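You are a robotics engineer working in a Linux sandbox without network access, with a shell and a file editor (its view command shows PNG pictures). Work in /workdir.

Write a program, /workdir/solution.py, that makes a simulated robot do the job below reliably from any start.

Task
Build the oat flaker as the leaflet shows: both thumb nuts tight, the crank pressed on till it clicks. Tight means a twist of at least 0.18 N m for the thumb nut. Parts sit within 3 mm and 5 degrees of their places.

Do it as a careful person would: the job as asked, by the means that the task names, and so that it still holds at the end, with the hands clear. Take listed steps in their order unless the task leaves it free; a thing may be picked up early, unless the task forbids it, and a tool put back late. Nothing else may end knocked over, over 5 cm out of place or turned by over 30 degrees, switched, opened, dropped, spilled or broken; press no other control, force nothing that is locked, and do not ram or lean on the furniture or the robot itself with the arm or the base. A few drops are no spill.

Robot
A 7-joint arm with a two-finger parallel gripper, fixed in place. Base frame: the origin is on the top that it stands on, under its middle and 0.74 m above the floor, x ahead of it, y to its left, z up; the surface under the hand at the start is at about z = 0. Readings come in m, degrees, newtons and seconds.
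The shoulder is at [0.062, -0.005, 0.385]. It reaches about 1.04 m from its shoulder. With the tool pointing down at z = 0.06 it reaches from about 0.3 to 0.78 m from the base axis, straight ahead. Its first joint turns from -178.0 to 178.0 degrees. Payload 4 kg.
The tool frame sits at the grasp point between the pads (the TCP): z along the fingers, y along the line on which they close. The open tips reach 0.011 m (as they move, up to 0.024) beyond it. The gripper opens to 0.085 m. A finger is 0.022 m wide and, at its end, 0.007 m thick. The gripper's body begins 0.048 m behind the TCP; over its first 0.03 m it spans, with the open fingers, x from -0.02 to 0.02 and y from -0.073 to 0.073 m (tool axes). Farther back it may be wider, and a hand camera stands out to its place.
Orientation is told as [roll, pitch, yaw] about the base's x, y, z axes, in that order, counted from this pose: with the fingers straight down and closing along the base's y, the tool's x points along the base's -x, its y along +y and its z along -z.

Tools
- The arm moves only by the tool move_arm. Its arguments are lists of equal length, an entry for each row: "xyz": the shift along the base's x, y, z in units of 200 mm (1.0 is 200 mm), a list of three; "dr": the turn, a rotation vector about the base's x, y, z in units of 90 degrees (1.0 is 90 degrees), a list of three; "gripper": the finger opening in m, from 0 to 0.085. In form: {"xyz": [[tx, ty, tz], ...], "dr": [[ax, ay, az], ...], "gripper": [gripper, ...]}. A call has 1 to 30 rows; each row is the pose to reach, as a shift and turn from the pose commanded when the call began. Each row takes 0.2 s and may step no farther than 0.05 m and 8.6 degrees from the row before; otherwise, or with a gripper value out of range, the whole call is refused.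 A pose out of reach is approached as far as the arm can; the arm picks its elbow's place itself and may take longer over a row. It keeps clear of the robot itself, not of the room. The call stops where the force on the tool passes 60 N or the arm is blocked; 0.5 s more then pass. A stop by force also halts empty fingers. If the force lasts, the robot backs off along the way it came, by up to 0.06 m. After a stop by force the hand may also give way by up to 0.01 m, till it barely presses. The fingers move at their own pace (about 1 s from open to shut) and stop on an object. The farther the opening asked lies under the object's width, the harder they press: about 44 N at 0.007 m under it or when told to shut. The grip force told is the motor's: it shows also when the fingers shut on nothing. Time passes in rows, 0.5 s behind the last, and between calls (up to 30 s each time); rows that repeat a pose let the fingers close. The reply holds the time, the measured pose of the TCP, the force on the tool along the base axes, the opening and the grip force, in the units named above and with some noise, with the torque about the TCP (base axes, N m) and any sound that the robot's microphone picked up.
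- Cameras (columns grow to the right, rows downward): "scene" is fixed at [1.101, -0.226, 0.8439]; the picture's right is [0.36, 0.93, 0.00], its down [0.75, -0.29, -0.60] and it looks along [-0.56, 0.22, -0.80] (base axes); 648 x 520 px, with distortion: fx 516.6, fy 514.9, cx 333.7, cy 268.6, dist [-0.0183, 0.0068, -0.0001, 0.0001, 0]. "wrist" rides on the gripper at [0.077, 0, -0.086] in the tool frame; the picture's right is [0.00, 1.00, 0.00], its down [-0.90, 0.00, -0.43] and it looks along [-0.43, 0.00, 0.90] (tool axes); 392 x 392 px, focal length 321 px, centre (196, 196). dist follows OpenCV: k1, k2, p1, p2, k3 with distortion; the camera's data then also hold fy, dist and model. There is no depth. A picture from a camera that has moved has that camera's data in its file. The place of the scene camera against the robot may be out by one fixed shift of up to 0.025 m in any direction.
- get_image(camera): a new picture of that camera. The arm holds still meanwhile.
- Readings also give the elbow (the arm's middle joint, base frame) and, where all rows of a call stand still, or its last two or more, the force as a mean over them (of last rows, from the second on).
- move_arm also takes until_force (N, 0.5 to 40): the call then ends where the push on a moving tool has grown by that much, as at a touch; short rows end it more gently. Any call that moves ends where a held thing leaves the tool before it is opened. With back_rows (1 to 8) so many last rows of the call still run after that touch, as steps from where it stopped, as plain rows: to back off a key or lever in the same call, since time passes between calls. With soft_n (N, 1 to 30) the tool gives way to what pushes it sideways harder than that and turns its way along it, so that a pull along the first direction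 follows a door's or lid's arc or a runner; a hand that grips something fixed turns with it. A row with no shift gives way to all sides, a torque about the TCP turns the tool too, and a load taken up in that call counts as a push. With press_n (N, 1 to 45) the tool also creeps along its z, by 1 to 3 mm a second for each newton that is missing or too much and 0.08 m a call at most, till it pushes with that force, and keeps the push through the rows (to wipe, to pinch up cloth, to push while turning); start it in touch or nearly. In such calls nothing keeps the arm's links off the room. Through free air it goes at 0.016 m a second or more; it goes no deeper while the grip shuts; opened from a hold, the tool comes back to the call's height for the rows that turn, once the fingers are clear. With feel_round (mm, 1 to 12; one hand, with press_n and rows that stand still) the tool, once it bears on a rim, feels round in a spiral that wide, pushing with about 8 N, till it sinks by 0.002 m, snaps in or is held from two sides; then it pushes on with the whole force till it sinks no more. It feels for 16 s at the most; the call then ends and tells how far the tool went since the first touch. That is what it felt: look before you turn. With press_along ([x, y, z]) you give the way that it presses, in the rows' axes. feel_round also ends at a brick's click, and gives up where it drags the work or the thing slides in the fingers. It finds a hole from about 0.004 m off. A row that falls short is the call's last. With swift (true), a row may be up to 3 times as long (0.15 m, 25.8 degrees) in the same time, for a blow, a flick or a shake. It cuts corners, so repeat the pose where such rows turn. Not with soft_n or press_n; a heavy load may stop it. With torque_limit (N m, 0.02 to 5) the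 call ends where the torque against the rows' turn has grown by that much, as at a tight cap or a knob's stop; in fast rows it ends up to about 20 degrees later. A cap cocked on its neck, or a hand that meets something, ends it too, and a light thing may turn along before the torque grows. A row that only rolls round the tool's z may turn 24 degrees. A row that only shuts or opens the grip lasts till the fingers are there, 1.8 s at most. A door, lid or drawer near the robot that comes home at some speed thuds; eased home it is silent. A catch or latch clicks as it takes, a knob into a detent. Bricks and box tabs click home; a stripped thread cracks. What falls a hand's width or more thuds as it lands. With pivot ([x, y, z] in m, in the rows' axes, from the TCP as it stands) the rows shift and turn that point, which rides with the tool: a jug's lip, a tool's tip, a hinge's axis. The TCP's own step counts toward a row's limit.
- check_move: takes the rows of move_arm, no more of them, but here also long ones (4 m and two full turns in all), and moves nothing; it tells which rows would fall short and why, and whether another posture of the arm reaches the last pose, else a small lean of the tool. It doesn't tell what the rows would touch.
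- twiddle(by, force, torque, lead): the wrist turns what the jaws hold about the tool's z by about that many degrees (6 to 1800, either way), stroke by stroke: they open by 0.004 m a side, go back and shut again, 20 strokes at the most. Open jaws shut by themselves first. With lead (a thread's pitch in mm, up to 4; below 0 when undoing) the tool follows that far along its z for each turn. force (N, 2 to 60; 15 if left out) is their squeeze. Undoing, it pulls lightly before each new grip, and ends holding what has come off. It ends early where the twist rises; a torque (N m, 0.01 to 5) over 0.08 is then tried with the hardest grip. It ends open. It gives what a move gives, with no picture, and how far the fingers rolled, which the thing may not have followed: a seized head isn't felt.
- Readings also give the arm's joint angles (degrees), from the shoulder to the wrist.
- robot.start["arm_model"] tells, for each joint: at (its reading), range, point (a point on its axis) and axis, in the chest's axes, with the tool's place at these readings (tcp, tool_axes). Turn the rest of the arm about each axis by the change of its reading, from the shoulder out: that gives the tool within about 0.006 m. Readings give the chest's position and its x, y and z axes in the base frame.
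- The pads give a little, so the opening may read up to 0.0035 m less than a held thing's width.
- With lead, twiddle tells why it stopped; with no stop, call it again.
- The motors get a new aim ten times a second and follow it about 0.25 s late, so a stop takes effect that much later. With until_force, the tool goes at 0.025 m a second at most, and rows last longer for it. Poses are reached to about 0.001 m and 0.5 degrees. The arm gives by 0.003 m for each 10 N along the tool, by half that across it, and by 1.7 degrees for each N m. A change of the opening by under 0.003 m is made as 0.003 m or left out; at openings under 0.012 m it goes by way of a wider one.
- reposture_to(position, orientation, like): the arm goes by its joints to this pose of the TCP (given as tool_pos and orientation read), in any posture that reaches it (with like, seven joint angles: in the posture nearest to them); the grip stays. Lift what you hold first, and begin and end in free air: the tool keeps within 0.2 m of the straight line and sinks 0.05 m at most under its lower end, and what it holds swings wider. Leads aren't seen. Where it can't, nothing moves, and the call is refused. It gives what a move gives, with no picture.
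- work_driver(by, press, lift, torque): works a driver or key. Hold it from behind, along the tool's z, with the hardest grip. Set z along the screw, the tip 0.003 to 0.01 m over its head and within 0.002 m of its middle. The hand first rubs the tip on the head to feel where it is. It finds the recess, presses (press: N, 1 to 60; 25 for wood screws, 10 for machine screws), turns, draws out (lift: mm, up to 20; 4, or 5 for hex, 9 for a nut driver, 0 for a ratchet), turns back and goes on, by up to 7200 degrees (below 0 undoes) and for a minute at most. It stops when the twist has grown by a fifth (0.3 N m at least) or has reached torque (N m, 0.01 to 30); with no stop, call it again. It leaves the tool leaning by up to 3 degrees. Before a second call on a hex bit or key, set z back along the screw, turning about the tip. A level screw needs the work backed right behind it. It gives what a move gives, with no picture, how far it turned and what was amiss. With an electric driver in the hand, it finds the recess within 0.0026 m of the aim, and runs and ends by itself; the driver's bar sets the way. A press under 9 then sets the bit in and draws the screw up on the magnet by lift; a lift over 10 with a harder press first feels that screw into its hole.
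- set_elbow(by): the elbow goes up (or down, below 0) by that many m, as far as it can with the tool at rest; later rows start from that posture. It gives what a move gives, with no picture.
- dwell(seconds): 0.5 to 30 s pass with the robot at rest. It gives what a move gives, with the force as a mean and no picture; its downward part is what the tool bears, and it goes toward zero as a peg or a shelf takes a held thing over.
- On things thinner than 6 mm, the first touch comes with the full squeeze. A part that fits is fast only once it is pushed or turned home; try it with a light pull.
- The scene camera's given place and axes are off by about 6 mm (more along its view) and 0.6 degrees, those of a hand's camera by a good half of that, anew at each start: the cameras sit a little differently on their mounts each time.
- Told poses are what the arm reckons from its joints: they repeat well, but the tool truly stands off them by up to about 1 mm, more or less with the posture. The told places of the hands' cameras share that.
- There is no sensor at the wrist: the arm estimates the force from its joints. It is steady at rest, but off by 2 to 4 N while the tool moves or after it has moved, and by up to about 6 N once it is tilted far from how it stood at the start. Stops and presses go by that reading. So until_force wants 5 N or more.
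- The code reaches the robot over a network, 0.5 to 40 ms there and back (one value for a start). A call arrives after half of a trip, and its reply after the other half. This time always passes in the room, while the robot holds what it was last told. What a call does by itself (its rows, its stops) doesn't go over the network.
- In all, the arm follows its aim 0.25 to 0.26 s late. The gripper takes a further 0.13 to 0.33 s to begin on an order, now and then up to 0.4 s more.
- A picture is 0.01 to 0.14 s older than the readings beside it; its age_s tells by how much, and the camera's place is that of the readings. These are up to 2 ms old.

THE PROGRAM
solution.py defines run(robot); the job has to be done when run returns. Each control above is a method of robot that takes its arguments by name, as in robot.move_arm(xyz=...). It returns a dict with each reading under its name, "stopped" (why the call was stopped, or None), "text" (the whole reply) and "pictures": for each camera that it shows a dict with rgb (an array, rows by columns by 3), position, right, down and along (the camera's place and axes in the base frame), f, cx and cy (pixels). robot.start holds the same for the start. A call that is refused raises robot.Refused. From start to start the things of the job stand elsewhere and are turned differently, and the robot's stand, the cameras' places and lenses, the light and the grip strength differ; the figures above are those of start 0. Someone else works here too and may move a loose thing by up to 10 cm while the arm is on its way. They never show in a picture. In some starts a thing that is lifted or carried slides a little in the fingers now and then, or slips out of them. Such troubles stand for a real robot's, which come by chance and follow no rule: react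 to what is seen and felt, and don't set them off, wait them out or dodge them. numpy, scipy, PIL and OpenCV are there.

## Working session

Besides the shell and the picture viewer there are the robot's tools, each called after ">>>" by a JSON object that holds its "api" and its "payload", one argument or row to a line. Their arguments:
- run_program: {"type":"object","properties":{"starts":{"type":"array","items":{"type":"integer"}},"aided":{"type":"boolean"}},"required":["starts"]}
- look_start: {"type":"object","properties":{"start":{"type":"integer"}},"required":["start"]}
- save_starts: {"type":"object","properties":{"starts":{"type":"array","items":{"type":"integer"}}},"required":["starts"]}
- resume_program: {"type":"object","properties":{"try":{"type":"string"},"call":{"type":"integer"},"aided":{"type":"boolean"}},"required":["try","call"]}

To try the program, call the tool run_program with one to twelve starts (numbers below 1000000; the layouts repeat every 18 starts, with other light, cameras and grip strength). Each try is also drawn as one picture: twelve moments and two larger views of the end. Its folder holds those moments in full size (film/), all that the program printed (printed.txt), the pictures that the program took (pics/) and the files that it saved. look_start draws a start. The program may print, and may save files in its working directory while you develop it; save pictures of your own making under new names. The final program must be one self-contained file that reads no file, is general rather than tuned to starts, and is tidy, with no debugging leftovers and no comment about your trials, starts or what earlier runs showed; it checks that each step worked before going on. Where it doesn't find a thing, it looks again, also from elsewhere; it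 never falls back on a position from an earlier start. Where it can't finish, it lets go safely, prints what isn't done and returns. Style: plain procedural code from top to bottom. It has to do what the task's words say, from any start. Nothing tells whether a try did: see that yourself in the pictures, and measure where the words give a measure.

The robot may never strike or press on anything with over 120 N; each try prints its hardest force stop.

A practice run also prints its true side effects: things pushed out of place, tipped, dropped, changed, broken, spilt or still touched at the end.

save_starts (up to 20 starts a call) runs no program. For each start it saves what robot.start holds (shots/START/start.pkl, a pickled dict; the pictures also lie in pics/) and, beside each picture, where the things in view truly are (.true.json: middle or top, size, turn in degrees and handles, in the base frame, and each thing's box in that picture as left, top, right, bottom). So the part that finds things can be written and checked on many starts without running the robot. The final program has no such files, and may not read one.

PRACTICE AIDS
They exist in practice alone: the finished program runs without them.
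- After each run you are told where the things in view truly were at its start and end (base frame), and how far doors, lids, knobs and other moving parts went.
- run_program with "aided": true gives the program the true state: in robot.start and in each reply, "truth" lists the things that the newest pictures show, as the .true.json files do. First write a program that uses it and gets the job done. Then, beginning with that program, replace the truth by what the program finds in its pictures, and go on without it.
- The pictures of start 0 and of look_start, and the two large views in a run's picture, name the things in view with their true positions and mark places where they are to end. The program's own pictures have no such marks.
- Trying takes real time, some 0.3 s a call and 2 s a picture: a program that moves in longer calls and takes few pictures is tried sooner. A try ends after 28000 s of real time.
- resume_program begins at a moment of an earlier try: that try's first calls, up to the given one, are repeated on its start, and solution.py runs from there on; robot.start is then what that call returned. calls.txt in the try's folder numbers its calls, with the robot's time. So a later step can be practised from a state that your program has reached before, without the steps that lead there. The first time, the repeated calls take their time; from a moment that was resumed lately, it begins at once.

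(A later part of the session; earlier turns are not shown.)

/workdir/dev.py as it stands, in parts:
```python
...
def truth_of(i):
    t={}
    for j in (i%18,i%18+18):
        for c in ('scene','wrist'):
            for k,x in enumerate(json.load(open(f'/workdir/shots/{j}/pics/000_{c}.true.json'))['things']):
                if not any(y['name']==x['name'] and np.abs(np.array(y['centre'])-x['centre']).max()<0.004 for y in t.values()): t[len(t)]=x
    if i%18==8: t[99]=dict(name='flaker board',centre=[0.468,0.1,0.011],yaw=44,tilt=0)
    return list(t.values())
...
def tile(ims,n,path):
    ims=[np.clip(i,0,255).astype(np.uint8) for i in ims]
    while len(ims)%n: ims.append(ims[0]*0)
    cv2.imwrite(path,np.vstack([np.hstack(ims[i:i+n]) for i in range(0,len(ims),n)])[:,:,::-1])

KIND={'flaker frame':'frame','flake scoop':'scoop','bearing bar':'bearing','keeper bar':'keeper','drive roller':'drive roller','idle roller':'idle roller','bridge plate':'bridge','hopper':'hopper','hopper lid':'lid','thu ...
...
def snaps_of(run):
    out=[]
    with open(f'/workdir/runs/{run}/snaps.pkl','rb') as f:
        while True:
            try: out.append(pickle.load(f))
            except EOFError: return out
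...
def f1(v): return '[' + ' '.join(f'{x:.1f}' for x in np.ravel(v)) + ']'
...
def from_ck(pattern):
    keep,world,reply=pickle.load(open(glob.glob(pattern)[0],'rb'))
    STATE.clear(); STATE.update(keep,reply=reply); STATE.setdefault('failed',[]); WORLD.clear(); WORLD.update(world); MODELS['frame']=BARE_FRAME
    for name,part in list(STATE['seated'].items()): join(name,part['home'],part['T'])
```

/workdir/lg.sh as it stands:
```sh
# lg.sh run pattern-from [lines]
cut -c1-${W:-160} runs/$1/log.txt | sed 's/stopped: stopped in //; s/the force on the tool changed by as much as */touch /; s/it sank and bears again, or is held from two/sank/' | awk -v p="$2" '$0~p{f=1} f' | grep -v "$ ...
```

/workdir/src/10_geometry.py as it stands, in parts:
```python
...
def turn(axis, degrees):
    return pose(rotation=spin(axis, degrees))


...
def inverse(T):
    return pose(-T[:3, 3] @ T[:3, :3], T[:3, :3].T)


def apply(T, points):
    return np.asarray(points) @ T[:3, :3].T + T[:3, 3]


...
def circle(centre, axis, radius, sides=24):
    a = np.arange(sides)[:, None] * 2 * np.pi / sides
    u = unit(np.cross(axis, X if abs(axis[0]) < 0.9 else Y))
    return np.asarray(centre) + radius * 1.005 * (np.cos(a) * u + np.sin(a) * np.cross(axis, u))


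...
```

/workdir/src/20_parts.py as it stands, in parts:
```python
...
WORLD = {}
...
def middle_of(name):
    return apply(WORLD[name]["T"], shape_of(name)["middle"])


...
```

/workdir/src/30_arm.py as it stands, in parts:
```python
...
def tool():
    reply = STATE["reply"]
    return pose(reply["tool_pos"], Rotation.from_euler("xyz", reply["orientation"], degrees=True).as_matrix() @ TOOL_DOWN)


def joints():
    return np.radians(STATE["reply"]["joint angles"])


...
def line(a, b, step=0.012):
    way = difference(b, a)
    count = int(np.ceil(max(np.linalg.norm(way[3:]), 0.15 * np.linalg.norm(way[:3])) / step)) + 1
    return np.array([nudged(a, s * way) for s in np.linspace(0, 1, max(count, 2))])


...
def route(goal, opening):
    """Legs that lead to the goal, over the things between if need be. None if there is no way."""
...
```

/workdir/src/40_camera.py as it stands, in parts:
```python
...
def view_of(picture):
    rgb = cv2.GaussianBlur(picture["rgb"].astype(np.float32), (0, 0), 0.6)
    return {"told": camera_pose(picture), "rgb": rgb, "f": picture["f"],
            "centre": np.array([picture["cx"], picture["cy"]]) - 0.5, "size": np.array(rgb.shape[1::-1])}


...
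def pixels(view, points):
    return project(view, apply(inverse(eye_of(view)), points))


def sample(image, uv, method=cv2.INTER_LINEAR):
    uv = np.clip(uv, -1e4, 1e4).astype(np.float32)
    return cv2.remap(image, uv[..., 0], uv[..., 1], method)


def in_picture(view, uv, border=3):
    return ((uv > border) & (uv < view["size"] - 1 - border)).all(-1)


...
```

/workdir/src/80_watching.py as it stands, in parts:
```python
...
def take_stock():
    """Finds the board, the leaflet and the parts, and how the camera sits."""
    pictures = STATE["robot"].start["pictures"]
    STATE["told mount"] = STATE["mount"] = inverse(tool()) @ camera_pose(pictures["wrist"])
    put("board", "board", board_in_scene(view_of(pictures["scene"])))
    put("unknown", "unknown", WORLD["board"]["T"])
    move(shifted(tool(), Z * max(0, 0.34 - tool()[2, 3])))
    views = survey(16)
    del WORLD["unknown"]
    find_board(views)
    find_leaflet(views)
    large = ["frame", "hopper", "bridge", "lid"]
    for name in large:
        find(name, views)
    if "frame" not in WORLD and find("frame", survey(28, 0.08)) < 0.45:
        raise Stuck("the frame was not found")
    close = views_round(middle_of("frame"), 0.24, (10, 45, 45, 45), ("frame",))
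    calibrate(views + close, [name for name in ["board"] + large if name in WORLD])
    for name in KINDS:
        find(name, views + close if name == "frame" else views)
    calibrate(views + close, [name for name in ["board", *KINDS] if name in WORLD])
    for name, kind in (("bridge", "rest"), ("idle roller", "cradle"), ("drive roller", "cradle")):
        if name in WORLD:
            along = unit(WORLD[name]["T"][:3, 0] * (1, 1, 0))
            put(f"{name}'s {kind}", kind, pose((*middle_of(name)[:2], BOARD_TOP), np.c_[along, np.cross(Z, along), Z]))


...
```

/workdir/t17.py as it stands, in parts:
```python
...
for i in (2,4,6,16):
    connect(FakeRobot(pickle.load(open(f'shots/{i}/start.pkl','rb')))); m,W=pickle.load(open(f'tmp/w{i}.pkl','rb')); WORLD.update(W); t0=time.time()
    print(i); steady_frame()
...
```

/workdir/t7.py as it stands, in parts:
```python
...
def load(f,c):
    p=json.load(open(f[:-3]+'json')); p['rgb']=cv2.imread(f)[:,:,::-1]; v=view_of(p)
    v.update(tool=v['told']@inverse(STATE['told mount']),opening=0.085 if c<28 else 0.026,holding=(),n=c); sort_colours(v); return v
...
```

```bash
cd /workdir && sed -n 96,102p runs/024_start12/calls.txt | cut -c1-260; W=150 V="get_image\|let_go\|INSTALLED\|recognise" bash lg.sh 024_start12 "INSTALL bearing 1" 100 | grep -v "grip q\|feel left\|frame True"
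```

```text
96 216.7 s move_arm
97 218.0 s move_arm
98 219.7 s move_arm
99 219.8 s get_image
100 226.5 s reposture_to
101 227.7 s move_arm
102 227.7 s get_image
163s #77 INSTALL bearing 1
172s #82   locate bearing 1 True turn[-0.6 0.7 -0.1] shift[-0.8 0.3 -0.9] ERR[0.5 -0.5 -0.2] tilt 0/0
172s #82   plan bearing 1 cost 9.0 x1 w16 G[0.0 17.1 27.6] dir[0.0 -7.1 -7.1] tilts 45,45 open 30 4s
186s #86   take bearing 1 False w 0.03 F 0.2
192s #90   locate bearing 1 True turn[134.5 -119.7 0.1] shift[-43.5 -5.3 20.7] ERR[11.1 -10.8 -0.4] tilt 180/0
192s #90   plan bearing 1 cost 16.8 x2 w16 G[0.0 23.1 -2.9] dir[0.0 -8.7 5.0] tilts 60,30 open 30 11s
220s #99   take bearing 1 True w 0.016 F 43.8
220s #99 REFUSED reposture_to it found no way there; nothing moved
220s #99    travel failed
220s #99   set_down False
234s #107   set_down True
234s #107   put_aside None
238s #111   locate bearing 1 True turn[-63.7 -76.9 77.1] shift[-64.0 0.1 -39.9] ERR[0.5 -0.8 0.0] tilt 90/90
238s #111   plan bearing 1 cost 19.6 x2 w21 G[20.4 6.2 10.5] dir[-8.7 5.0 0.0] tilts 30,60 open 35 13s
262s #119   take bearing 1 True w 0.0208 F 43.9
281s #127   set_down True
285s #131   locate bearing 1 True turn[-0.3 0.1 -0.4] shift[-0.3 -1.3 -0.4] ERR[0.3 -1.8 -0.1] tilt 90/90
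285s #131   plan bearing 1 cost 9.7 x1 w16 G[0.0 -5.1 23.9] dir[0.0 8.7 -5.0] tilts 30,60 open 30 3s
306s #140   take bearing 1 True w 0.016 F 44.1
307s #141 REFUSED reposture_to it found no way there; nothing moved
307s #141    travel failed
307s #141   bring_to_seat False
319s #148   set_down True
319s #148   put_aside None
328s #153   locate_frame None
333s #157   locate bearing 1 True turn[-0.2 -0.1 1.3] shift[-0.2 -0.8 0.2] ERR[0.8 -1.0 -0.0] tilt 90/90
333s #157   plan bearing 1 cost 9.9 x1 w16 G[0.0 -5.1 23.9] dir[0.0 8.7 -5.0] tilts 30,60 open 30 4s
353s #166   take bearing 1 True w 0.016 F 43.4
353s #166 REFUSED reposture_to it found no way there; nothing moved
353s #166    travel failed
353s #166   bring_to_seat False
366s #174   set_down True
366s #174   put_aside None
376s #179   locate_frame None
381s #183   locate bearing 1 True turn[0.2 0.0 1.4] shift[-0.3 -0.9 -0.5] ERR[0.6 -0.3 -0.0] tilt 90/90
381s #183   plan bearing 1 cost 9.9 x1 w16 G[0.0 -5.1 23.9] dir[0.0 8.7 -5.0] tilts 30,60 open 30 5s
401s #192   take bearing 1 True w 0.016 F 43.7
416s #202    move_arm row 5: touch F [1.9, 0.5, 0.0] w 0.016 {}
417s #203    move_arm row 3: sank F [1.0, 1.3, 1.8] w 0.016 {'the tool went since the firs
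417s #203      moved (tool axes) [47.6 1.4 24.0]
426s #204   bring_to_seat True
436s #211   check_seat bearing 1 True turn[0.0 0.0 0.0] shift[-0.2 0.2 0.0] seen turn[-0.0 -1.0 0.3] shift[-0.2 0.2 0.0] ERR[0.4 -1.2 -0.1] tilt 0/0
436s #211 INSTALL bearing 2
446s #216   locate bearing 2 True turn[89.2 156.1 1.3] shift[0.9 0.0 -1.0] ERR[1.2 -0.5 0.1] tilt 90/90
446s #216   plan bearing 2 cost 19.0 x2 w21 G[20.4 -11.8 10.5] dir[-8.7 5.0 0.0] tilts 30,60 open 29 7s
472s #226   take bearing 2 True w 0.0208 F 44.2
492s #234   set_down True
496s #239   locate bearing 2 True turn[0.1 -0.1 0.1] shift[-0.3 -1.4 0.0] ERR[-0.1 -1.7 -0.4] tilt 90/90
496s #239   plan bearing 2 cost 10.5 x1 w16 G[0.0 23.1 23.9] dir[0.0 -8.7 -5.0] tilts 30,60 open 30 5s
519s #248   take bearing 2 True w 0.016 F 43.5
519s #248 REFUSED reposture_to it found no way there; nothing moved
519s #248    travel failed
519s #248   bring_to_seat False
523s #249 REFUSED reposture_to it found no way there; nothing moved
523s #249    travel failed
523s #249   set_down False
543s #257   set_down True
543s #257   put_aside None
553s #262   locate_frame None
560s #267   locate bearing 2 True turn[180.0 1.4 -0.1] shift[-0.1 -0.6 0.7] ERR[0.6 -1.4 0.1] tilt 90/90
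```

```bash
cd /workdir && W=170 V="get_image\|let_go\|INSTALLED\|recognise" bash lg.sh 024_start13 "INSTALL keeper 2" 32; echo ...;  W=170 V="get_image\|let_go\|INSTALLED" bash lg.sh 024_start13 "INSTALL nut 1" 60
```

```text
456s #247 INSTALL keeper 2
520s #275   locate keeper 2 True turn[-0.8 0.1 -89.4] shift[-403.1 10.8 0.7] ERR[-0.2 0.0 -0.1] tilt 0/0
520s #275   plan keeper 2 None 11s
541s #278    move_arm row 18: touch F [-2.5, 1.5, 2.1] w 0.0 {}
546s #278    feel left 2.0 F [-2.5 1.5 2.1]
546s #279    move_arm stopped: None F [-3.5, 1.3, 8.8] w 0.0 {}
546s #279      moved (tool axes) [0.5 -0.4 -0.1]
547s #280    move_arm stopped: None F [-0.4, 4.5, 7.7] w 0.0 {}
547s #280      moved (tool axes) [27.7 26.2 -0.2]
552s #281   drag True
555s #285   locate keeper 2 True turn[0.0 -0.1 -179.6] shift[0.8 -4.9 0.0] ERR[-2.4 0.2 -0.0] tilt 0/0
555s #285   plan keeper 2 cost 6.8 x1 w16 G[0.0 -0.0 -20.7] dir[0.0 0.0 10.0] tilts 0,0 open 30 3s
568s #291    feel left 0.9 F [0.1 0.1 1.3]
571s #294    grip q=0.86 turn[-0.0 -0.0 -0.0] shift[1.0 0.2 -0.0] ERR[-1.2 0.1 -0.1] tilt 180/0
571s #294   take keeper 2 True w 0.016 F 34.1
576s #296    grip q=0.69 turn[0.0 0.0 0.0] shift[0.0 0.2 -0.0] ERR[-0.2 -0.4 -0.4] tilt 180/0
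576s #296    frame True turn[-0.0 -0.0 -0.1] shift[-0.1 -0.9 0.0] ERR[0.6 -0.5 -0.6] tilt 0/0
579s #299    feel left 0.9 F [-0.5 3.4 1.5]
579s #300    grip q=0.72 turn[0.0 -0.0 -0.0] shift[0.1 0.1 -0.0] ERR[-0.1 -1.2 -0.1] tilt 180/0
579s #300    frame True turn[0.0 0.0 0.1] shift[-0.1 0.1 0.0] ERR[0.6 -0.4 -0.6] tilt 0/0
581s #303    move_arm row 9: touch F [-1.2, 1.6, 3.0] w 0.016 {}
584s #303    feel left 17.3 F [-1.2 1.6 3.0]
584s #304    move_arm row 3: sank F [-3.8, -0.3, 2.3] w 0.016 {'the tool went since the first touch': [0.0, -0
584s #304      moved (tool axes) [-0.1 0.3 18.8]
590s #305    feel left 0.5 F [-4.0 -0.1 2.0]
590s #305   bring_to_seat True
598s #311    frame True turn[0.0 -0.0 0.0] shift[0.8 0.0 -0.0] ERR[0.8 0.4 -1.2] tilt 0/0
598s #311   check_seat keeper 2 True turn[0.0 0.0 0.0] shift[0.3 -0.1 0.0] seen turn[-0.2 -0.5 0.1] shift[0.3 -0.1 -0.2] ERR[-1.0 0.8 0.7] tilt 180/0
598s #311 INSTALL bridge
605s #315   locate bridge True turn[-0.3 0.2 -0.1] shift[-0.6 -0.6 -0.3] ERR[-1.4 -0.9 0.2] tilt 0/0
605s #315   plan bridge cost 4.0 x1 w48 G[0.0 0.0 25.5] dir[0.0 0.0 -10.0] tilts 0,0 open 62 1s
615s #320    feel left 0.7 F [-1.0 1.4 1.6]
...
642s #341 INSTALL nut 1
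651s #345    recognise nut 1 q=0.87 ('[817.9 -140.7 10.9]', 'up [6.4 0.3 7.7]')
651s #345   locate nut 1 True turn[-2.2 3.8 0.2] shift[-1.6 -0.2 0.2] ERR[-2.1 -0.7 0.9] tilt 40/38
651s #345   plan nut 1 cost 10.7 x2 w25 G[0.0 -12.4 26.0] dir[0.0 8.7 -5.0] tilts 20,60 open 39 1s
668s #350    feel left 0.8 F [-0.3 0.4 0.8]
671s #353    grip q=0.86 turn[0.0 0.0 0.0] shift[0.2 0.2 -0.0] ERR[-0.4 -0.7 -1.5] tilt 40/38
671s #353   take nut 1 True w 0.0255 F 33.9
671s #353    travel failed
671s #353   set_down False
671s #353    travel failed
671s #353   set_down False
671s #353    travel failed
671s #353   set_down False
678s #354    feel left 0.7 F [-1.9 2.6 2.8]
681s #356   put_aside None
687s #361    recognise nut 1 q=0.94 ('[840.0 -115.7 6.9]', 'up [-0.0 -0.0 -10.0]')
687s #361   locate nut 1 True turn[-116.5 79.6 16.5] shift[24.0 29.4 -4.7] ERR[-0.0 0.3 -0.1] tilt 180/180
687s #361   plan nut 1 cost 18.7 x3 w25 G[0.0 -16.3 -10.3] dir[0.0 8.7 5.0] tilts 60,30 open 39 1s
705s #369    feel left 0.9 F [0.6 3.3 -1.8]
708s #372    grip q=0.51 turn[-0.0 -7.0 -0.0] shift[0.6 0.2 8.3] ERR[-2.5 0.0 3.3] tilt 173/180
708s #372   take nut 1 True w 0.0232 F 33.8
708s #372 REFUSED reposture_to it found no way there; nothing moved
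708s #372    travel failed
708s #372   set_down False
708s #372 REFUSED reposture_to it found no way there; nothing moved
708s #372    travel failed
708s #372   set_down False
708s #372 REFUSED reposture_to it found no way there; nothing moved
708s #372    travel failed
708s #372   set_down False
708s #372 REFUSED reposture_to it found no way there; nothing moved
708s #372    travel failed
708s #372   set_down False
713s #373    feel left 0.8 F [1.8 1.6 -0.7]
716s #375   put_aside None
724s #379    recognise nut 1 q=0.90 ('[829.9 -108.3 7.0]', 'up [0.0 -0.0 -10.0]')
724s #379   locate nut 1 True turn[-2.2 -6.6 46.6] shift[-12.9 13.3 -15.1] 
724s #379   plan nut 1 cost 19.3 x3 w25 G[0.0 -16.3 -10.3] dir[0.0 8.7 5.0] tilts 60,30 open 39 1s
742s #385    feel left 0.6 F [2.8 4.1 -1.4]
745s #388    grip q=0.78 turn[0.0 -0.0 0.0] shift[1.4 0.2 0.0] ERR[0.8 0.8 -1.9] tilt 180/180
745s #388   take nut 1 True w 0.0247 F 33.9
745s #388 REFUSED reposture_to it found no way there; nothing moved
745s #388    travel failed
745s #388   set_down False
745s #389    reposture_to stopped: the held thing left the tool; the commanded pose is now the me F [1.4, 2.6, -1.7] w 0.0 {'heard': 'thud'}
748s #389    travel failed
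748s #389   set_down False
748s #389   put_aside None
748s #390    reposture_to stopped: None F [1.3, 0.9, -0.2] w 0.0 {'heard': 'thud, thud'}
807s #424    recognise nut 1 q=0.00 
807s #424    recognise nut 1 q=0.00 
859s #452   locate nut 1 False  
859s #452 FAILED nut 1 Stuck('the nut was not found')
862s #453    feel left 0.7 F [1.2 2.3 -2.5]
```

```bash
cd /workdir && W=175 V="get_image\|let_go\|INSTALLED" bash lg.sh 024_start5 "INSTALL keeper 2" 60
```

```text
370s #197 INSTALL keeper 2
378s #200    travel failed
378s #201    move_arm row 3: the arm was blocked (hand on something outsi F [1.8, 3.3, 0.6] w 0.022 {'stops so far': 1}
379s #201    travel failed
379s #202    move_arm stopped: None F [14.1, 21.8, 6.7] w 0.0237 {'stops so far': 1}
381s #202    travel failed
381s #203    move_arm row 3: the arm was blocked (hand on something outsi F [-0.5, 1.9, -2.5] w 0.022 {'stops so far': 2}
383s #203    travel failed
383s #204    move_arm row 3: the force on the tool passed its limit at 60 F [-4.0, 3.2, 5.7] w 0.022 {'stops so far': '3, the hardest at 60 N'}
384s #204    travel failed
384s #205    move_arm row 4: the arm was blocked (hand on something outsi F [-2.5, 2.7, -1.6] w 0.022 {'stops so far': '4, the hardest at 60 N'}
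386s #205    travel failed
386s #206    move_arm stopped: None F [-3.3, 0.9, -0.5] w 0.022 {'stops so far': '4, the hardest at 60 N'}
387s #207    recognise keeper 2 q=0.00 
387s #208    move_arm stopped: None F [-1.9, 0.9, -1.7] w 0.022 {'stops so far': '4, the hardest at 60 N'}
390s #210    move_arm stopped: None F [-0.8, 3.0, -0.7] w 0.022 {'stops so far': '4, the hardest at 60 N'}
393s #212    reposture_to stopped: None F [-1.6, 0.0, -0.1] w 0.022 {'stops so far': '4, the hardest at 60 N'}
396s #213    recognise keeper 2 q=0.19 ('[465.1 -253.1 33.6]', 'up [1.7 -6.9 -7.1]')
396s #213    recognise keeper 2 q=0.00 
396s #213    recognise keeper 2 q=0.12 ('[543.2 -219.0 49.7]', 'up [1.0 -9.7 2.3]')
396s #214    reposture_to stopped: None F [-1.5, 3.0, 0.3] w 0.022 {'stops so far': '4, the hardest at 60 N'}
402s #216    reposture_to stopped: None F [0.6, 1.6, 0.3] w 0.022 {'stops so far': '4, the hardest at 60 N'}
404s #218    reposture_to stopped: None F [-3.4, 1.7, 0.3] w 0.022 {'stops so far': '4, the hardest at 60 N'}
408s #220    reposture_to stopped: None F [-2.2, 1.3, -1.1] w 0.022 {'stops so far': '4, the hardest at 60 N'}
410s #222    reposture_to stopped: None F [0.0, 0.2, -0.8] w 0.022 {'stops so far': '4, the hardest at 60 N'}
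413s #224    reposture_to stopped: None F [-0.6, 1.7, -0.5] w 0.022 {'stops so far': '4, the hardest at 60 N'}
416s #226    reposture_to stopped: None F [-0.5, 2.3, -1.2] w 0.022 {'stops so far': '4, the hardest at 60 N'}
421s #227    recognise keeper 2 q=0.34 ('[454.2 -341.0 5.9]', 'up [0.0 -0.0 10.0]')
421s #227    recognise keeper 2 q=0.34 ('[439.2 -341.8 5.9]', 'up [0.0 -0.0 10.0]')
421s #227    recognise keeper 2 q=0.31 ('[683.2 -96.2 5.9]', 'up [0.0 0.0 10.0]')
421s #227    recognise keeper 2 q=0.46 ('[576.3 -260.0 5.9]', 'up [-0.0 -0.0 10.0]')
421s #227    recognise keeper 2 q=0.34 ('[687.3 -98.7 7.9]', 'up [-10.0 -0.0 0.0]')
421s #227    recognise keeper 2 q=0.81 ('[396.7 750.4 8.1]', 'up [-10.0 0.0 -0.0]')
421s #228    move_arm stopped: None F [0.6, 1.2, 1.8] w 0.022 {'stops so far': '4, the hardest at 60 N'}
429s #230    reposture_to stopped: None F [-2.9, -0.2, -1.8] w 0.022 {'stops so far': '4, the hardest at 60 N'}
433s #231    recognise keeper 2 q=0.86 ('[396.6 749.7 8.1]', 'up [-10.0 -0.0 -0.0]')
433s #231   locate keeper 2 True turn[-3.4 12.9 178.8] shift[-238.1 1032.2 2.5] ERR[-0.4 0.7 0.1] tilt 90/90
433s #231   plan keeper 2 None 4s
433s #232    move_arm stopped: None F [-2.6, 2.4, -0.4] w 0.0 {'stops so far': '4, the hardest at 60 N'}
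439s #233    reposture_to stopped: None F [0.9, 2.2, -0.5] w 0.0 {'stops so far': '4, the hardest at 60 N'}
447s #234    move_arm stopped: None F [0.7, 1.3, 1.5] w 0.0 {'stops so far': '4, the hardest at 60 N'}
452s #234    feel left 0.9 F [0.7 1.3 1.5]
452s #235    move_arm stopped: None F [-1.3, -0.8, 5.4] w 0.0 {'stops so far': '4, the hardest at 60 N'}
452s #235      moved (tool axes) [-0.5 1.0 2.6]
453s #236    move_arm stopped: None F [0.9, -0.2, 9.2] w 0.0 {'stops so far': '4, the hardest at 60 N'}
453s #236      moved (tool axes) [31.8 20.0 1.7]
456s #237    move_arm stopped: None F [-1.2, 1.7, 0.2] w 0.0 {'stops so far': '4, the hardest at 60 N'}
458s #237   drag True
458s #238    reposture_to stopped: None F [0.2, 1.0, -0.9] w 0.0 {'stops so far': '4, the hardest at 60 N'}
460s #240    reposture_to stopped: None F [-1.4, 1.2, 0.5] w 0.0 {'stops so far': '4, the hardest at 60 N'}
464s #241    recognise keeper 2 q=0.77 ('[362.4 765.1 8.2]', 'up [-10.0 -0.0 -0.0]')
464s #241   locate keeper 2 True turn[0.0 -0.0 0.4] shift[-6.5 -0.6 0.0] ERR[-0.6 1.1 0.2] tilt 90/90
464s #241   plan keeper 2 cost 28.1 x2 w12 G[25.9 43.9 6.0] dir[-9.7 -2.6 0.0] tilts 21,75 open 26 26s
464s #242    move_arm stopped: None F [-1.4, 1.5, 0.9] w 0.026 {'stops so far': '4, the hardest at 60 N'}
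492s #243    reposture_to stopped: None F [-0.8, 1.2, -0.9] w 0.026 {'stops so far': '4, the hardest at 60 N'}
499s #244    move_arm stopped: None F [-0.8, 1.1, 1.1] w 0.026 {'stops so far': '4, the hardest at 60 N'}
500s #246    move_arm stopped: None F [0.7, 0.8, 1.3] w 0.026 {'stops so far': '4, the hardest at 60 N'}
501s #247    move_arm stopped: None F [-1.1, 1.8, -0.6] w 0.026 {'stops so far': '4, the hardest at 60 N'}
502s #248    move_arm stopped: None F [-0.4, 2.0, 0.8] w 0.026 {'stops so far': '4, the hardest at 60 N'}
505s #248    feel left 0.3 F [-0.4 2.0 0.8]
```

```bash
cd /workdir && W=175 V="get_image\|let_go\|INSTALLED" bash lg.sh 024_start16 "INSTALL nut 2" 80 | grep -v "feel left"; W=175 bash lg.sh 024_start16 "stock" 12
```

```text
800s #338 INSTALL nut 2
811s #342    recognise nut 2 q=0.84 ('[862.1 443.1 6.8]', 'up [0.0 -0.0 -10.0]')
811s #342   locate nut 2 True turn[103.9 143.8 -3.4] shift[-1.3 -1.2 16.1] ERR[-0.9 -0.9 -0.2] tilt 180/180
811s #342   plan nut 2 cost 28.2 x4 w25 G[0.0 -10.8 -13.8] dir[0.0 7.1 7.1] tilts 45,45 open 39 2s
832s #350    grip q=0.83 turn[-0.0 -0.0 -0.0] shift[-1.2 -0.0 0.0] ERR[-0.6 -0.5 0.5] tilt 180/180
832s #350   take nut 2 True w 0.0252 F 27.2
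844s #353    grip q=0.71 turn[0.0 0.0 0.0] shift[0.4 0.1 -0.0] ERR[-0.2 -0.8 0.8] tilt 180/180
852s #358   set_down True
857s #362    recognise nut 2 q=0.92 ('[247.5 368.1 20.7]', 'up [-0.0 -0.0 10.0]')
857s #362   locate nut 2 True turn[21.1 -178.6 -0.1] shift[1.5 -1.6 -13.7] ERR[1.5 -0.9 -0.3] tilt 0/180
857s #362   plan nut 2 cost 3.6 x1 w25 G[0.0 0.0 28.3] dir[0.0 0.0 -10.0] tilts 0,2 open 39 0s
871s #370    grip q=0.82 turn[0.0 0.0 0.0] shift[1.0 0.1 0.0] ERR[3.0 -0.7 -0.0] tilt 0/180
871s #370   take nut 2 True w 0.0252 F 28.1
874s #373    grip q=0.81 turn[0.0 0.0 0.0] shift[0.0 0.1 0.0] ERR[2.7 -0.3 0.9] tilt 1/178
874s #373    frame True turn[0.0 -0.0 -0.1] shift[0.3 0.3 0.0] ERR[0.9 -0.2 0.1] tilt 2/1
878s #377    grip q=0.80 turn[-0.0 2.1 0.0] shift[-1.0 0.1 2.2] ERR[1.6 0.5 2.2] tilt 1/178
878s #377    frame True turn[0.0 -0.0 -0.0] shift[0.2 -0.5 0.0] ERR[1.4 0.1 0.1] tilt 2/1
881s #380   bring_to_seat True
881s #381    twiddle {'by': 360, 'force': 15, 'torque': 0.24, 'lead': 1.25} None {'fingers rolled': 360.0, 'strokes': 3} w 0.0384 tq [-0.19, -0.07, -0.18]
904s #383    twiddle {'by': 720, 'force': 15, 'torque': 0.24, 'lead': 1.25} None {'fingers rolled': 720.0, 'strokes': 5} w 0.0384 tq [-0.06, -0.29, -0.09]
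966s #386    twiddle {'by': 720, 'force': 15, 'torque': 0.24, 'lead': 1.25} None {'fingers rolled': 720.0, 'strokes': 5} w 0.0384 tq [-0.32, -0.24, -0.1]
1028s #389    twiddle {'by': 720, 'force': 15, 'torque': 0.24, 'lead': 1.25} the twist at the wrist rose to the torque asked for {'fingers rolled': 496.0, 'strokes': 5} w 0.03
1083s #391    twiddle {'by': 40, 'force': 15, 'torque': 0.34, 'lead': 1.25} the twist at the wrist rose to the torque asked for {'fingers rolled': 27.0, 'strokes': 2} w 0.0384
1098s #392   screw_down True
1103s #396    frame True turn[0.0 -0.0 -0.2] shift[-0.1 0.5 -0.0] ERR[-0.1 -0.4 0.0] tilt 2/1
1103s #396   check_seat nut 2 False turn[0.3 8.7 0.0] shift[-1.3 0.3 -1.3]  ERR[0.2 -0.4 -1.6] tilt 10/179
1110s #400    recognise nut 2 q=0.60 ('[425.4 423.8 127.9]', 'up [3.8 -0.0 9.2]')
1110s #400   locate nut 2 True turn[-8.2 -15.3 -34.0] shift[0.8 -0.1 -1.1] ERR[0.4 0.8 -3.1] tilt 22/179
1124s #404    twiddle {'by': -200, 'force': 15, 'torque': 0.6, 'lead': -1.25} None {'fingers rolled': -200.0, 'strokes': 3} w 0.0393 tq [0.04, -0.09, -0.3]
1150s #405    twiddle {'by': 360, 'force': 15, 'torque': 0.24, 'lead': 1.25} the twist at the wrist rose to the torque asked for {'fingers rolled': 162.0, 'strokes': 3} w 0.03
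1168s #407    twiddle {'by': 40, 'force': 15, 'torque': 0.34, 'lead': 1.25} the grip shut on nothing {'fingers rolled': 2.0, 'strokes': 1} w 0.0 tq [-0.11, -0.17, -0.26]
1186s #409    twiddle {'by': 40, 'force': 15, 'torque': 0.26, 'lead': 1.25} the jaws are shut, and hold nothing {'fingers rolled': 0.0, 'strokes': 0} w 0.0 tq [0.03, -0.24, -0
1191s #411    twiddle {'by': 40, 'force': 15, 'torque': 0.21, 'lead': 1.25} the jaws are shut, and hold nothing {'fingers rolled': 0.0, 'strokes': 0} w 0.0 tq [0.23, -0.11, -0
1196s #413   screw_down False
1196s #413   screw_again False
1201s #417    recognise nut 2 q=0.46 ('[425.6 423.1 127.4]', 'up [3.8 0.5 9.2]')
1237s #437    recognise nut 2 q=0.00 
1261s #451 REFUSED reposture_to it found no way there; nothing moved
1261s #451    travel failed
1261s #451 REFUSED reposture_to it found no way there; nothing moved
1261s #451    travel failed
1284s #465    recognise nut 2 q=0.26 ('[1064.4 331.8 12.7]', 'up [10.0 -0.0 0.0]')
1284s #465    recognise nut 2 q=0.00 
1284s #465    recognise nut 2 q=0.00 
1284s #465    recognise nut 2 q=0.28 ('[1065.6 331.2 12.7]', 'up [-10.0 0.0 0.0]')
1310s #479    recognise nut 2 q=0.00 
1310s #479    recognise nut 2 q=0.00 
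1310s #479   locate nut 2 False  
1310s #479 FAILED nut 2 Stuck('the nut was not found')
42s #23 stock None mount turn[0.0 -0.4 -0.1] shift[2.1 3.0 -4.7] missing []
42s #23 INSTALL scoop
79s #27    feel left 0.8 F [-0.5 -2.3 0.7]
82s #28    feel left 8.0 F [-3.1 7.4 -0.5]
96s #40    frame True turn[0.1 1.6 0.1] shift[0.4 1.4 -0.1] ERR[-0.2 0.5 -0.0] tilt 2/1
96s #40   measure_frame True
104s #44    recognise scoop q=0.95 ('[835.0 320.0 32.7]', 'up [0.2 -0.1 10.0]')
104s #44   locate scoop True turn[-0.1 -0.1 0.1] shift[-0.8 -0.1 0.1] ERR[1.0 0.0 0.7] tilt 1/0
104s #44   plan scoop cost 10.8 x2 w2 G[8.3 41.6 44.4] dir[-5.0 0.0 -8.7] tilts 29,30 open 16 2s
120s #49    feel left 0.7 F [-4.2 -1.9 -0.1]
123s #52    grip q=0.80 turn[-0.0 -0.0 -0.0] shift[-1.2 0.2 0.0] ERR[0.4 -0.9 -0.3] tilt 1/0
123s #52   take scoop True w 0.0027 F 23.5
```

View /workdir/runs/024_start5/film.png

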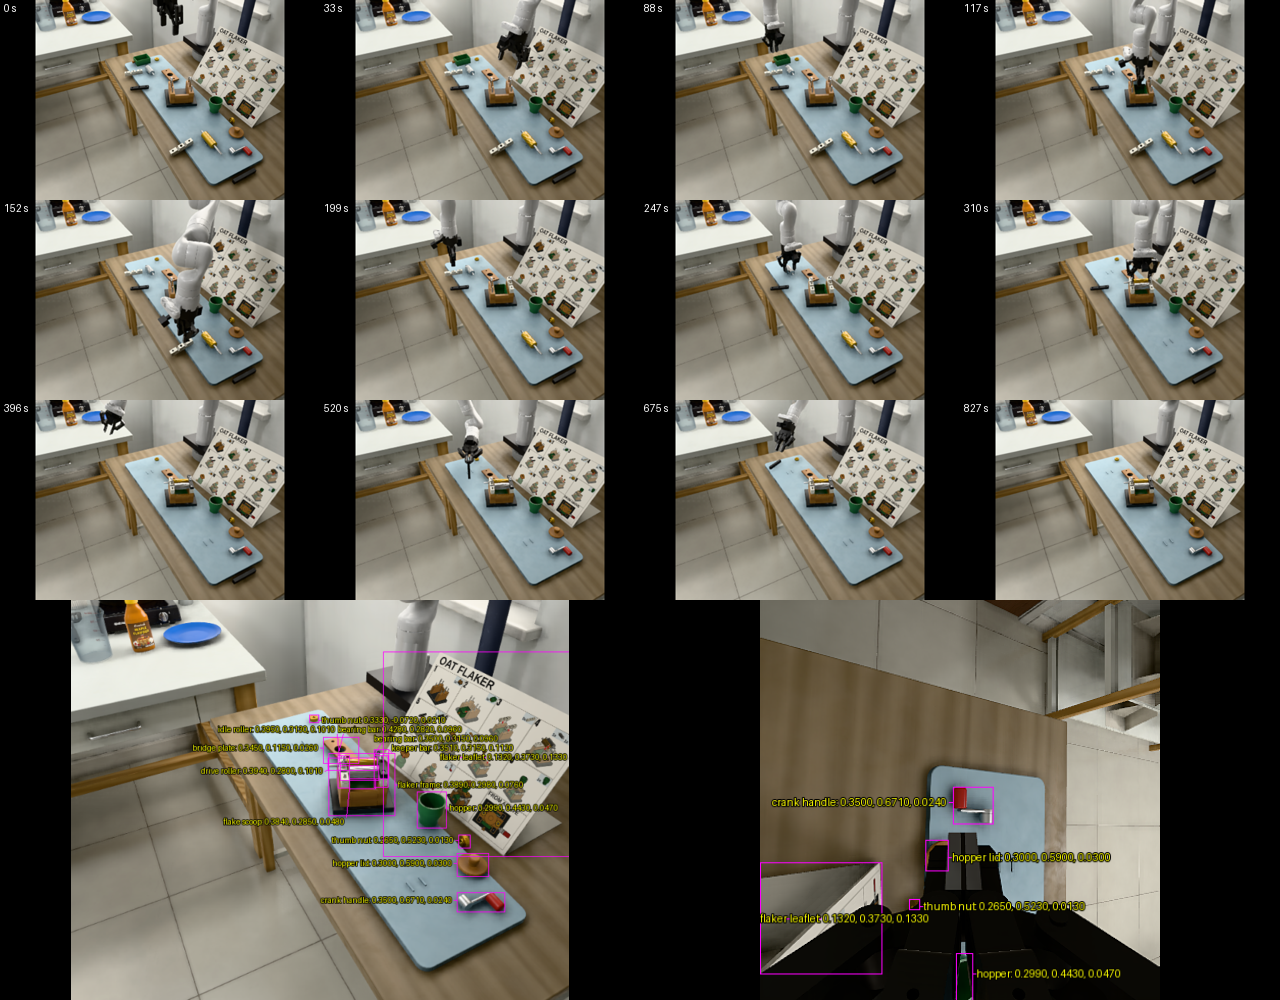

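```bash
cd /workdir && W=175 V="get_image\|let_go\|INSTALLED\|stopped: None F.*stops so far" bash lg.sh 024_start5 "505s #248" 40; grep -n "#19[6-9]\|#20[0-2]" runs/024_start5/log.txt | cut -c1-250; python - <<'EOF'
exec(open('dev.py').read())
from_ck('runs/024_start5/ck_*_keeper2.pkl'); print(f1(1e3*middle_of('keeper 2')), f1(1e3*apply(inverse(WORLD['board']['T']),middle_of('keeper 2'))),f1(1e3*tool()[:3,3]),f1(np.degrees(joints())))
for s in snaps_of('024_start5'):
    if 194<s['n']<212: print(s['n'],f1(1e3*s['tool'][:3,3]),f1(10*s['tool'][:3,2]))
EOF
```

```text
505s #248    feel left 0.3 F [-0.4 2.0 0.8]
508s #251    grip q=0.65 turn[-0.0 5.5 0.1] shift[-0.8 0.5 -1.6] ERR[-1.3 -3.5 -1.9] tilt 105/83
508s #251   take keeper 2 True w 0.0123 F 35.6
520s #255    grip q=0.74 turn[-0.0 5.4 0.1] shift[-0.2 0.4 -2.3] ERR[-1.2 -1.2 -3.2] tilt 90/90
522s #258    move_arm row 9: touch F [-1.6, 1.4, -0.6] w 0.0123 {'stops so far': '4, the hardest at 60 N'}
524s #258    feel left 3.9 F [-1.6 1.4 -0.6]
527s #260   set_down True
535s #266    recognise keeper 2 q=0.93 ('[442.8 79.3 22.0]', 'up [-10.0 0.0 -0.0]')
535s #266   locate keeper 2 True turn[65.5 108.4 125.2] shift[-36.6 -35.1 -43.0] ERR[-0.2 1.3 0.0] tilt 90/90
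535s #266   plan keeper 2 cost 19.4 x2 w12 G[18.9 -0.9 6.0] dir[-7.1 7.1 0.0] tilts 45,45 open 26 21s
535s #266    travel failed
535s #266   take keeper 2 False w 0.0264 F 0.0
561s #270    recognise keeper 2 q=1.00 ('[442.8 78.8 22.2]', 'up [-10.0 0.0 -0.0]')
561s #270   locate keeper 2 True turn[-0.0 0.0 0.0] shift[0.0 -0.5 0.2] ERR[-0.2 0.8 0.2] tilt 90/90
561s #270   plan keeper 2 cost 19.8 x2 w12 G[18.9 18.1 6.0] dir[-7.1 7.1 0.0] tilts 45,45 open 26 21s
598s #278    feel left 0.8 F [-0.1 0.7 0.2]
601s #281    grip q=0.74 turn[0.0 17.1 -0.0] shift[-5.9 0.2 9.2] ERR[-4.6 -2.2 9.7] tilt 90/90
601s #281   take keeper 2 True w 0.012 F 35.6
601s #281    travel failed
601s #281   set_down False
604s #283    grip q=0.79 turn[0.0 0.1 -0.0] shift[-2.1 0.1 3.5] ERR[-7.2 -1.7 12.8] tilt 90/91
608s #285    feel left 0.8 F [-1.2 2.0 -1.0]
610s #287   set_down True
610s #287   put_aside None
617s #291    recognise keeper 2 q=0.99 ('[467.7 -77.5 22.1]', 'up [-10.0 0.0 0.0]')
617s #291   locate keeper 2 True turn[155.6 90.2 -0.1] shift[-7.5 11.8 -0.2] ERR[-0.3 1.5 0.1] tilt 90/90
617s #291   plan keeper 2 cost 19.3 x2 w12 G[18.9 -0.9 6.0] dir[-7.1 7.1 0.0] tilts 45,45 open 26 18s
640s #293    reposture_to stopped: the force on the tool passed its limit at 70 N (the readings a F [-2.5, 2.1, 6.8] w 0.0272 {'stops so far': '5, the hardest at 70 N'}
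643s #293    travel failed
643s #293   take keeper 2 False w 0.0272 F 1.0
648s #297    recognise keeper 2 q=0.93 ('[467.5 -77.2 22.1]', 'up [-10.0 0.0 -0.0]')
648s #297   locate keeper 2 True turn[0.1 0.0 -0.1] shift[-0.2 0.3 0.1] ERR[-0.5 1.8 0.1] tilt 90/90
648s #297   plan keeper 2 cost 19.6 x2 w12 G[-18.9 -18.9 6.0] dir[7.1 7.1 0.0] tilts 45,45 open 26 18s
681s #304    feel left 0.7 F [-1.4 0.4 2.5]
684s #307    grip q=0.93 turn[-0.1 0.0 0.1] shift[0.3 0.2 0.0] ERR[0.2 -1.8 0.3] tilt 90/90
684s #307   take keeper 2 True w 0.012 F 35.8
685s #309    reposture_to stopped: the held thing left the tool; the commanded pose is now the me F [-1.7, 0.6, -0.7] w 0.0 {'heard': 'thud', 'stops so far': '5, the hardest a
688s #309    travel failed
688s #309   set_down False
688s #309   put_aside None
117:370s #197    frame True turn[-0.0 -0.0 -0.1] shift[0.4 -0.0 0.0] ERR[-0.6 1.0 -0.1] tilt 0/0
118:370s #197   check_seat keeper 1 True turn[0.0 0.0 0.0] shift[-0.4 0.1 0.0] seen turn[0.2 0.2 0.1] shift[-0.4 0.1 0.0] ERR[-0.4 0.7 0.6] tilt 0/0
119:370s #197 INSTALLED keeper 1
120:370s #197 INSTALL keeper 2
121:378s #200    travel failed
122:378s #201    move_arm stopped: stopped in row 3: the arm was blocked (hand on something outsi F [1.8, 3.3, 0.6] w 0.022 {'stops so far': 1}
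123:379s #201    travel failed
124:379s #202    move_arm stopped: None F [14.1, 21.8, 6.7] w 0.0237 {'stops so far': 1}
125:381s #202    travel failed
[634.5 -270.5 4.7] [-571.4 -235.1 4.8] [308.8 315.6 209.6] [66.3 26.7 -6.7 125.8 60.7 34.1 54.5]
195 [332.1 327.4 216.4] [1.8 -1.8 -9.7]
197 [309.0 315.4 209.5] [4.7 0.0 -8.9]
199 [624.9 -240.2 99.0] [-0.0 -2.5 -9.7]
207 [552.1 -365.3 181.2] [3.3 3.3 -8.8]
209 [591.1 -308.9 262.8] [2.7 -0.1 -9.6]
211 [681.9 -200.3 255.2] [-0.0 -2.6 -9.7]
```

```bash
cd /workdir
python - <<'EOF'
exec(open('dev.py').read())
# top-down rectification of scene pictures in board frame
ims=[]; ext=[]
for i in range(18):
    st=pickle.load(open(f'shots/{i}/start.pkl','rb')); v=view_of(st['pictures']['scene'])
    m,W=pickle.load(open(f'tmp/w{i}.pkl','rb')); B=W['board']['T']
    if apply(inverse(B),W['leaflet']['T'][:3,3])[1]<0: B=B@turn(Z,180)
    us,vs=np.meshgrid(np.arange(-1.05,1.05,0.005),np.arange(0.7,-0.6,-0.005))
    g=apply(B,np.dstack([us,vs,0*us])); uv=pixels(v,g); im=sample(v['rgb'],uv)*in_picture(v,uv,0)[...,None]*(apply(inverse(v['told']),g)[...,2:]>0)
    im=np.ascontiguousarray(im); o=apply(inverse(B),np.zeros(3)); cv2.circle(im,(int((o[0]+1.05)/0.005),int((0.7-o[1])/0.005)),6,(255,0,255),-1); cv2.putText(im,str(i),(5,25),0,0.9,(255,255,0),2)
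    ims.append(im)
    P=np.array([apply(inverse(B),t['centre']) for t in truth_of(i) if KIND[t['name']] not in('board','leaflet')])
    print(i,'base',f1(100*o[:2]),'u',f1(100*np.array([P[:,0].min(),P[:,0].max()])),'v',f1(100*np.array([P[:,1].min(),P[:,1].max()])))
tile(ims,3,'tmp/rooms.jpg')
EOF
```

```text
0 base [39.9 35.0] u [-39.1 37.1] v [-15.6 14.9]
1 base [-40.1 24.6] u [-39.2 37.0] v [-13.0 11.9]
2 base [45.0 28.7] u [-39.7 37.0] v [-10.6 10.6]
3 base [-35.0 39.8] u [-39.0 37.1] v [-15.0 13.3]
4 base [-45.0 29.9] u [-39.5 37.2] v [-11.6 11.6]
5 base [-30.2 39.8] u [-39.2 44.7] v [-13.3 13.4]
6 base [-45.1 30.0] u [-39.0 37.1] v [-13.7 11.9]
7 base [-35.1 39.8] u [-39.1 37.0] v [-13.6 11.8]
8 base [-40.5 25.5] u [-39.0 37.1] v [-11.6 13.3]
9 base [-40.2 25.8] u [-39.0 37.2] v [-11.3 13.5]
10 base [43.3 30.5] u [-39.1 37.1] v [-13.6 10.9]
11 base [39.6 34.8] u [-39.0 37.2] v [-13.5 13.2]
12 base [43.5 29.8] u [-42.4 37.0] v [-10.6 15.3]
13 base [39.9 34.9] u [-39.1 37.1] v [-13.8 12.8]
14 base [-45.1 30.0] u [-39.6 37.1] v [-11.5 12.6]
15 base [-40.2 30.0] u [-39.2 37.0] v [-11.9 11.5]
16 base [44.2 30.3] u [-41.5 40.3] v [-15.2 11.4]
17 base [43.5 31.9] u [-39.1 37.0] v [-11.8 13.2]
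```

View /workdir/tmp/rooms.jpg

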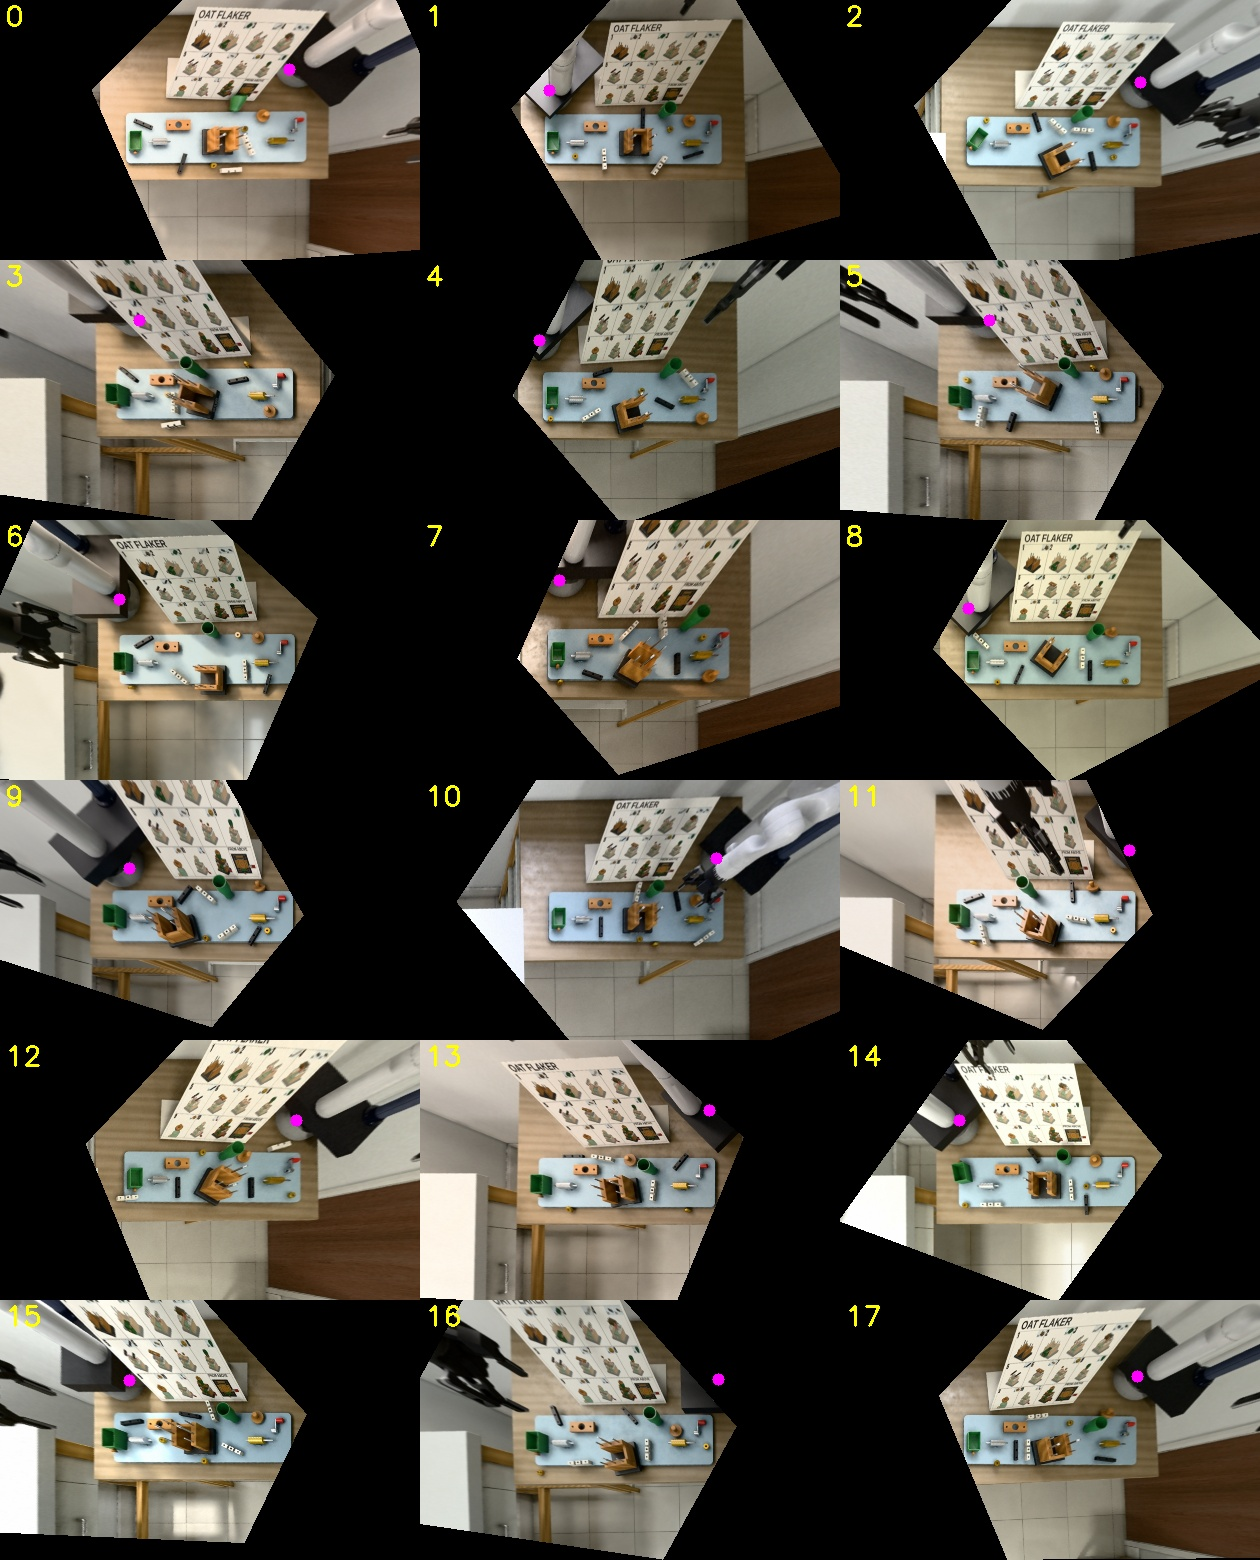

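```bash
cd /workdir
python - <<'EOF'
exec(open('dev.py').read())
ims=[]
for z in (0.12,0.16,0.20):
  for i in (3,5,13,11):
    st=pickle.load(open(f'shots/{i}/start.pkl','rb')); v=view_of(st['pictures']['scene'])
    m,W=pickle.load(open(f'tmp/w{i}.pkl','rb')); B=W['board']['T']
    if apply(inverse(B),W['leaflet']['T'][:3,3])[1]<0: B=B@turn(Z,180)
    us,vs=np.meshgrid(np.arange(-1.3,-0.34,0.003),np.arange(0.3,-0.66,-0.003))
    g=apply(B,np.dstack([us,vs,0*us+z])); uv=pixels(v,g); im=sample(v['rgb'],uv)*in_picture(v,uv,0)[...,None]
    im=np.ascontiguousarray(im)
    for u in (-0.9,-0.8,-0.7,-0.6,-0.5): cv2.line(im,(int((u+1.3)/0.003),0),(int((u+1.3)/0.003),320),(255,0,255) if u==-0.6 else (0,120,255),1)
    for w in (0.1,0,-0.1,-0.2): cv2.line(im,(0,int((0.3-w)/0.003)),(320,int((0.3-w)/0.003)),(255,0,255) if w==0 else (0,120,255),1)
    cv2.putText(im,f'{i} z{z}',(5,25),0,0.7,(255,255,0),2); ims.append(im[:320,:320])
tile(ims,4,'tmp/rooms.jpg')
EOF
```

```text
(no output)
```

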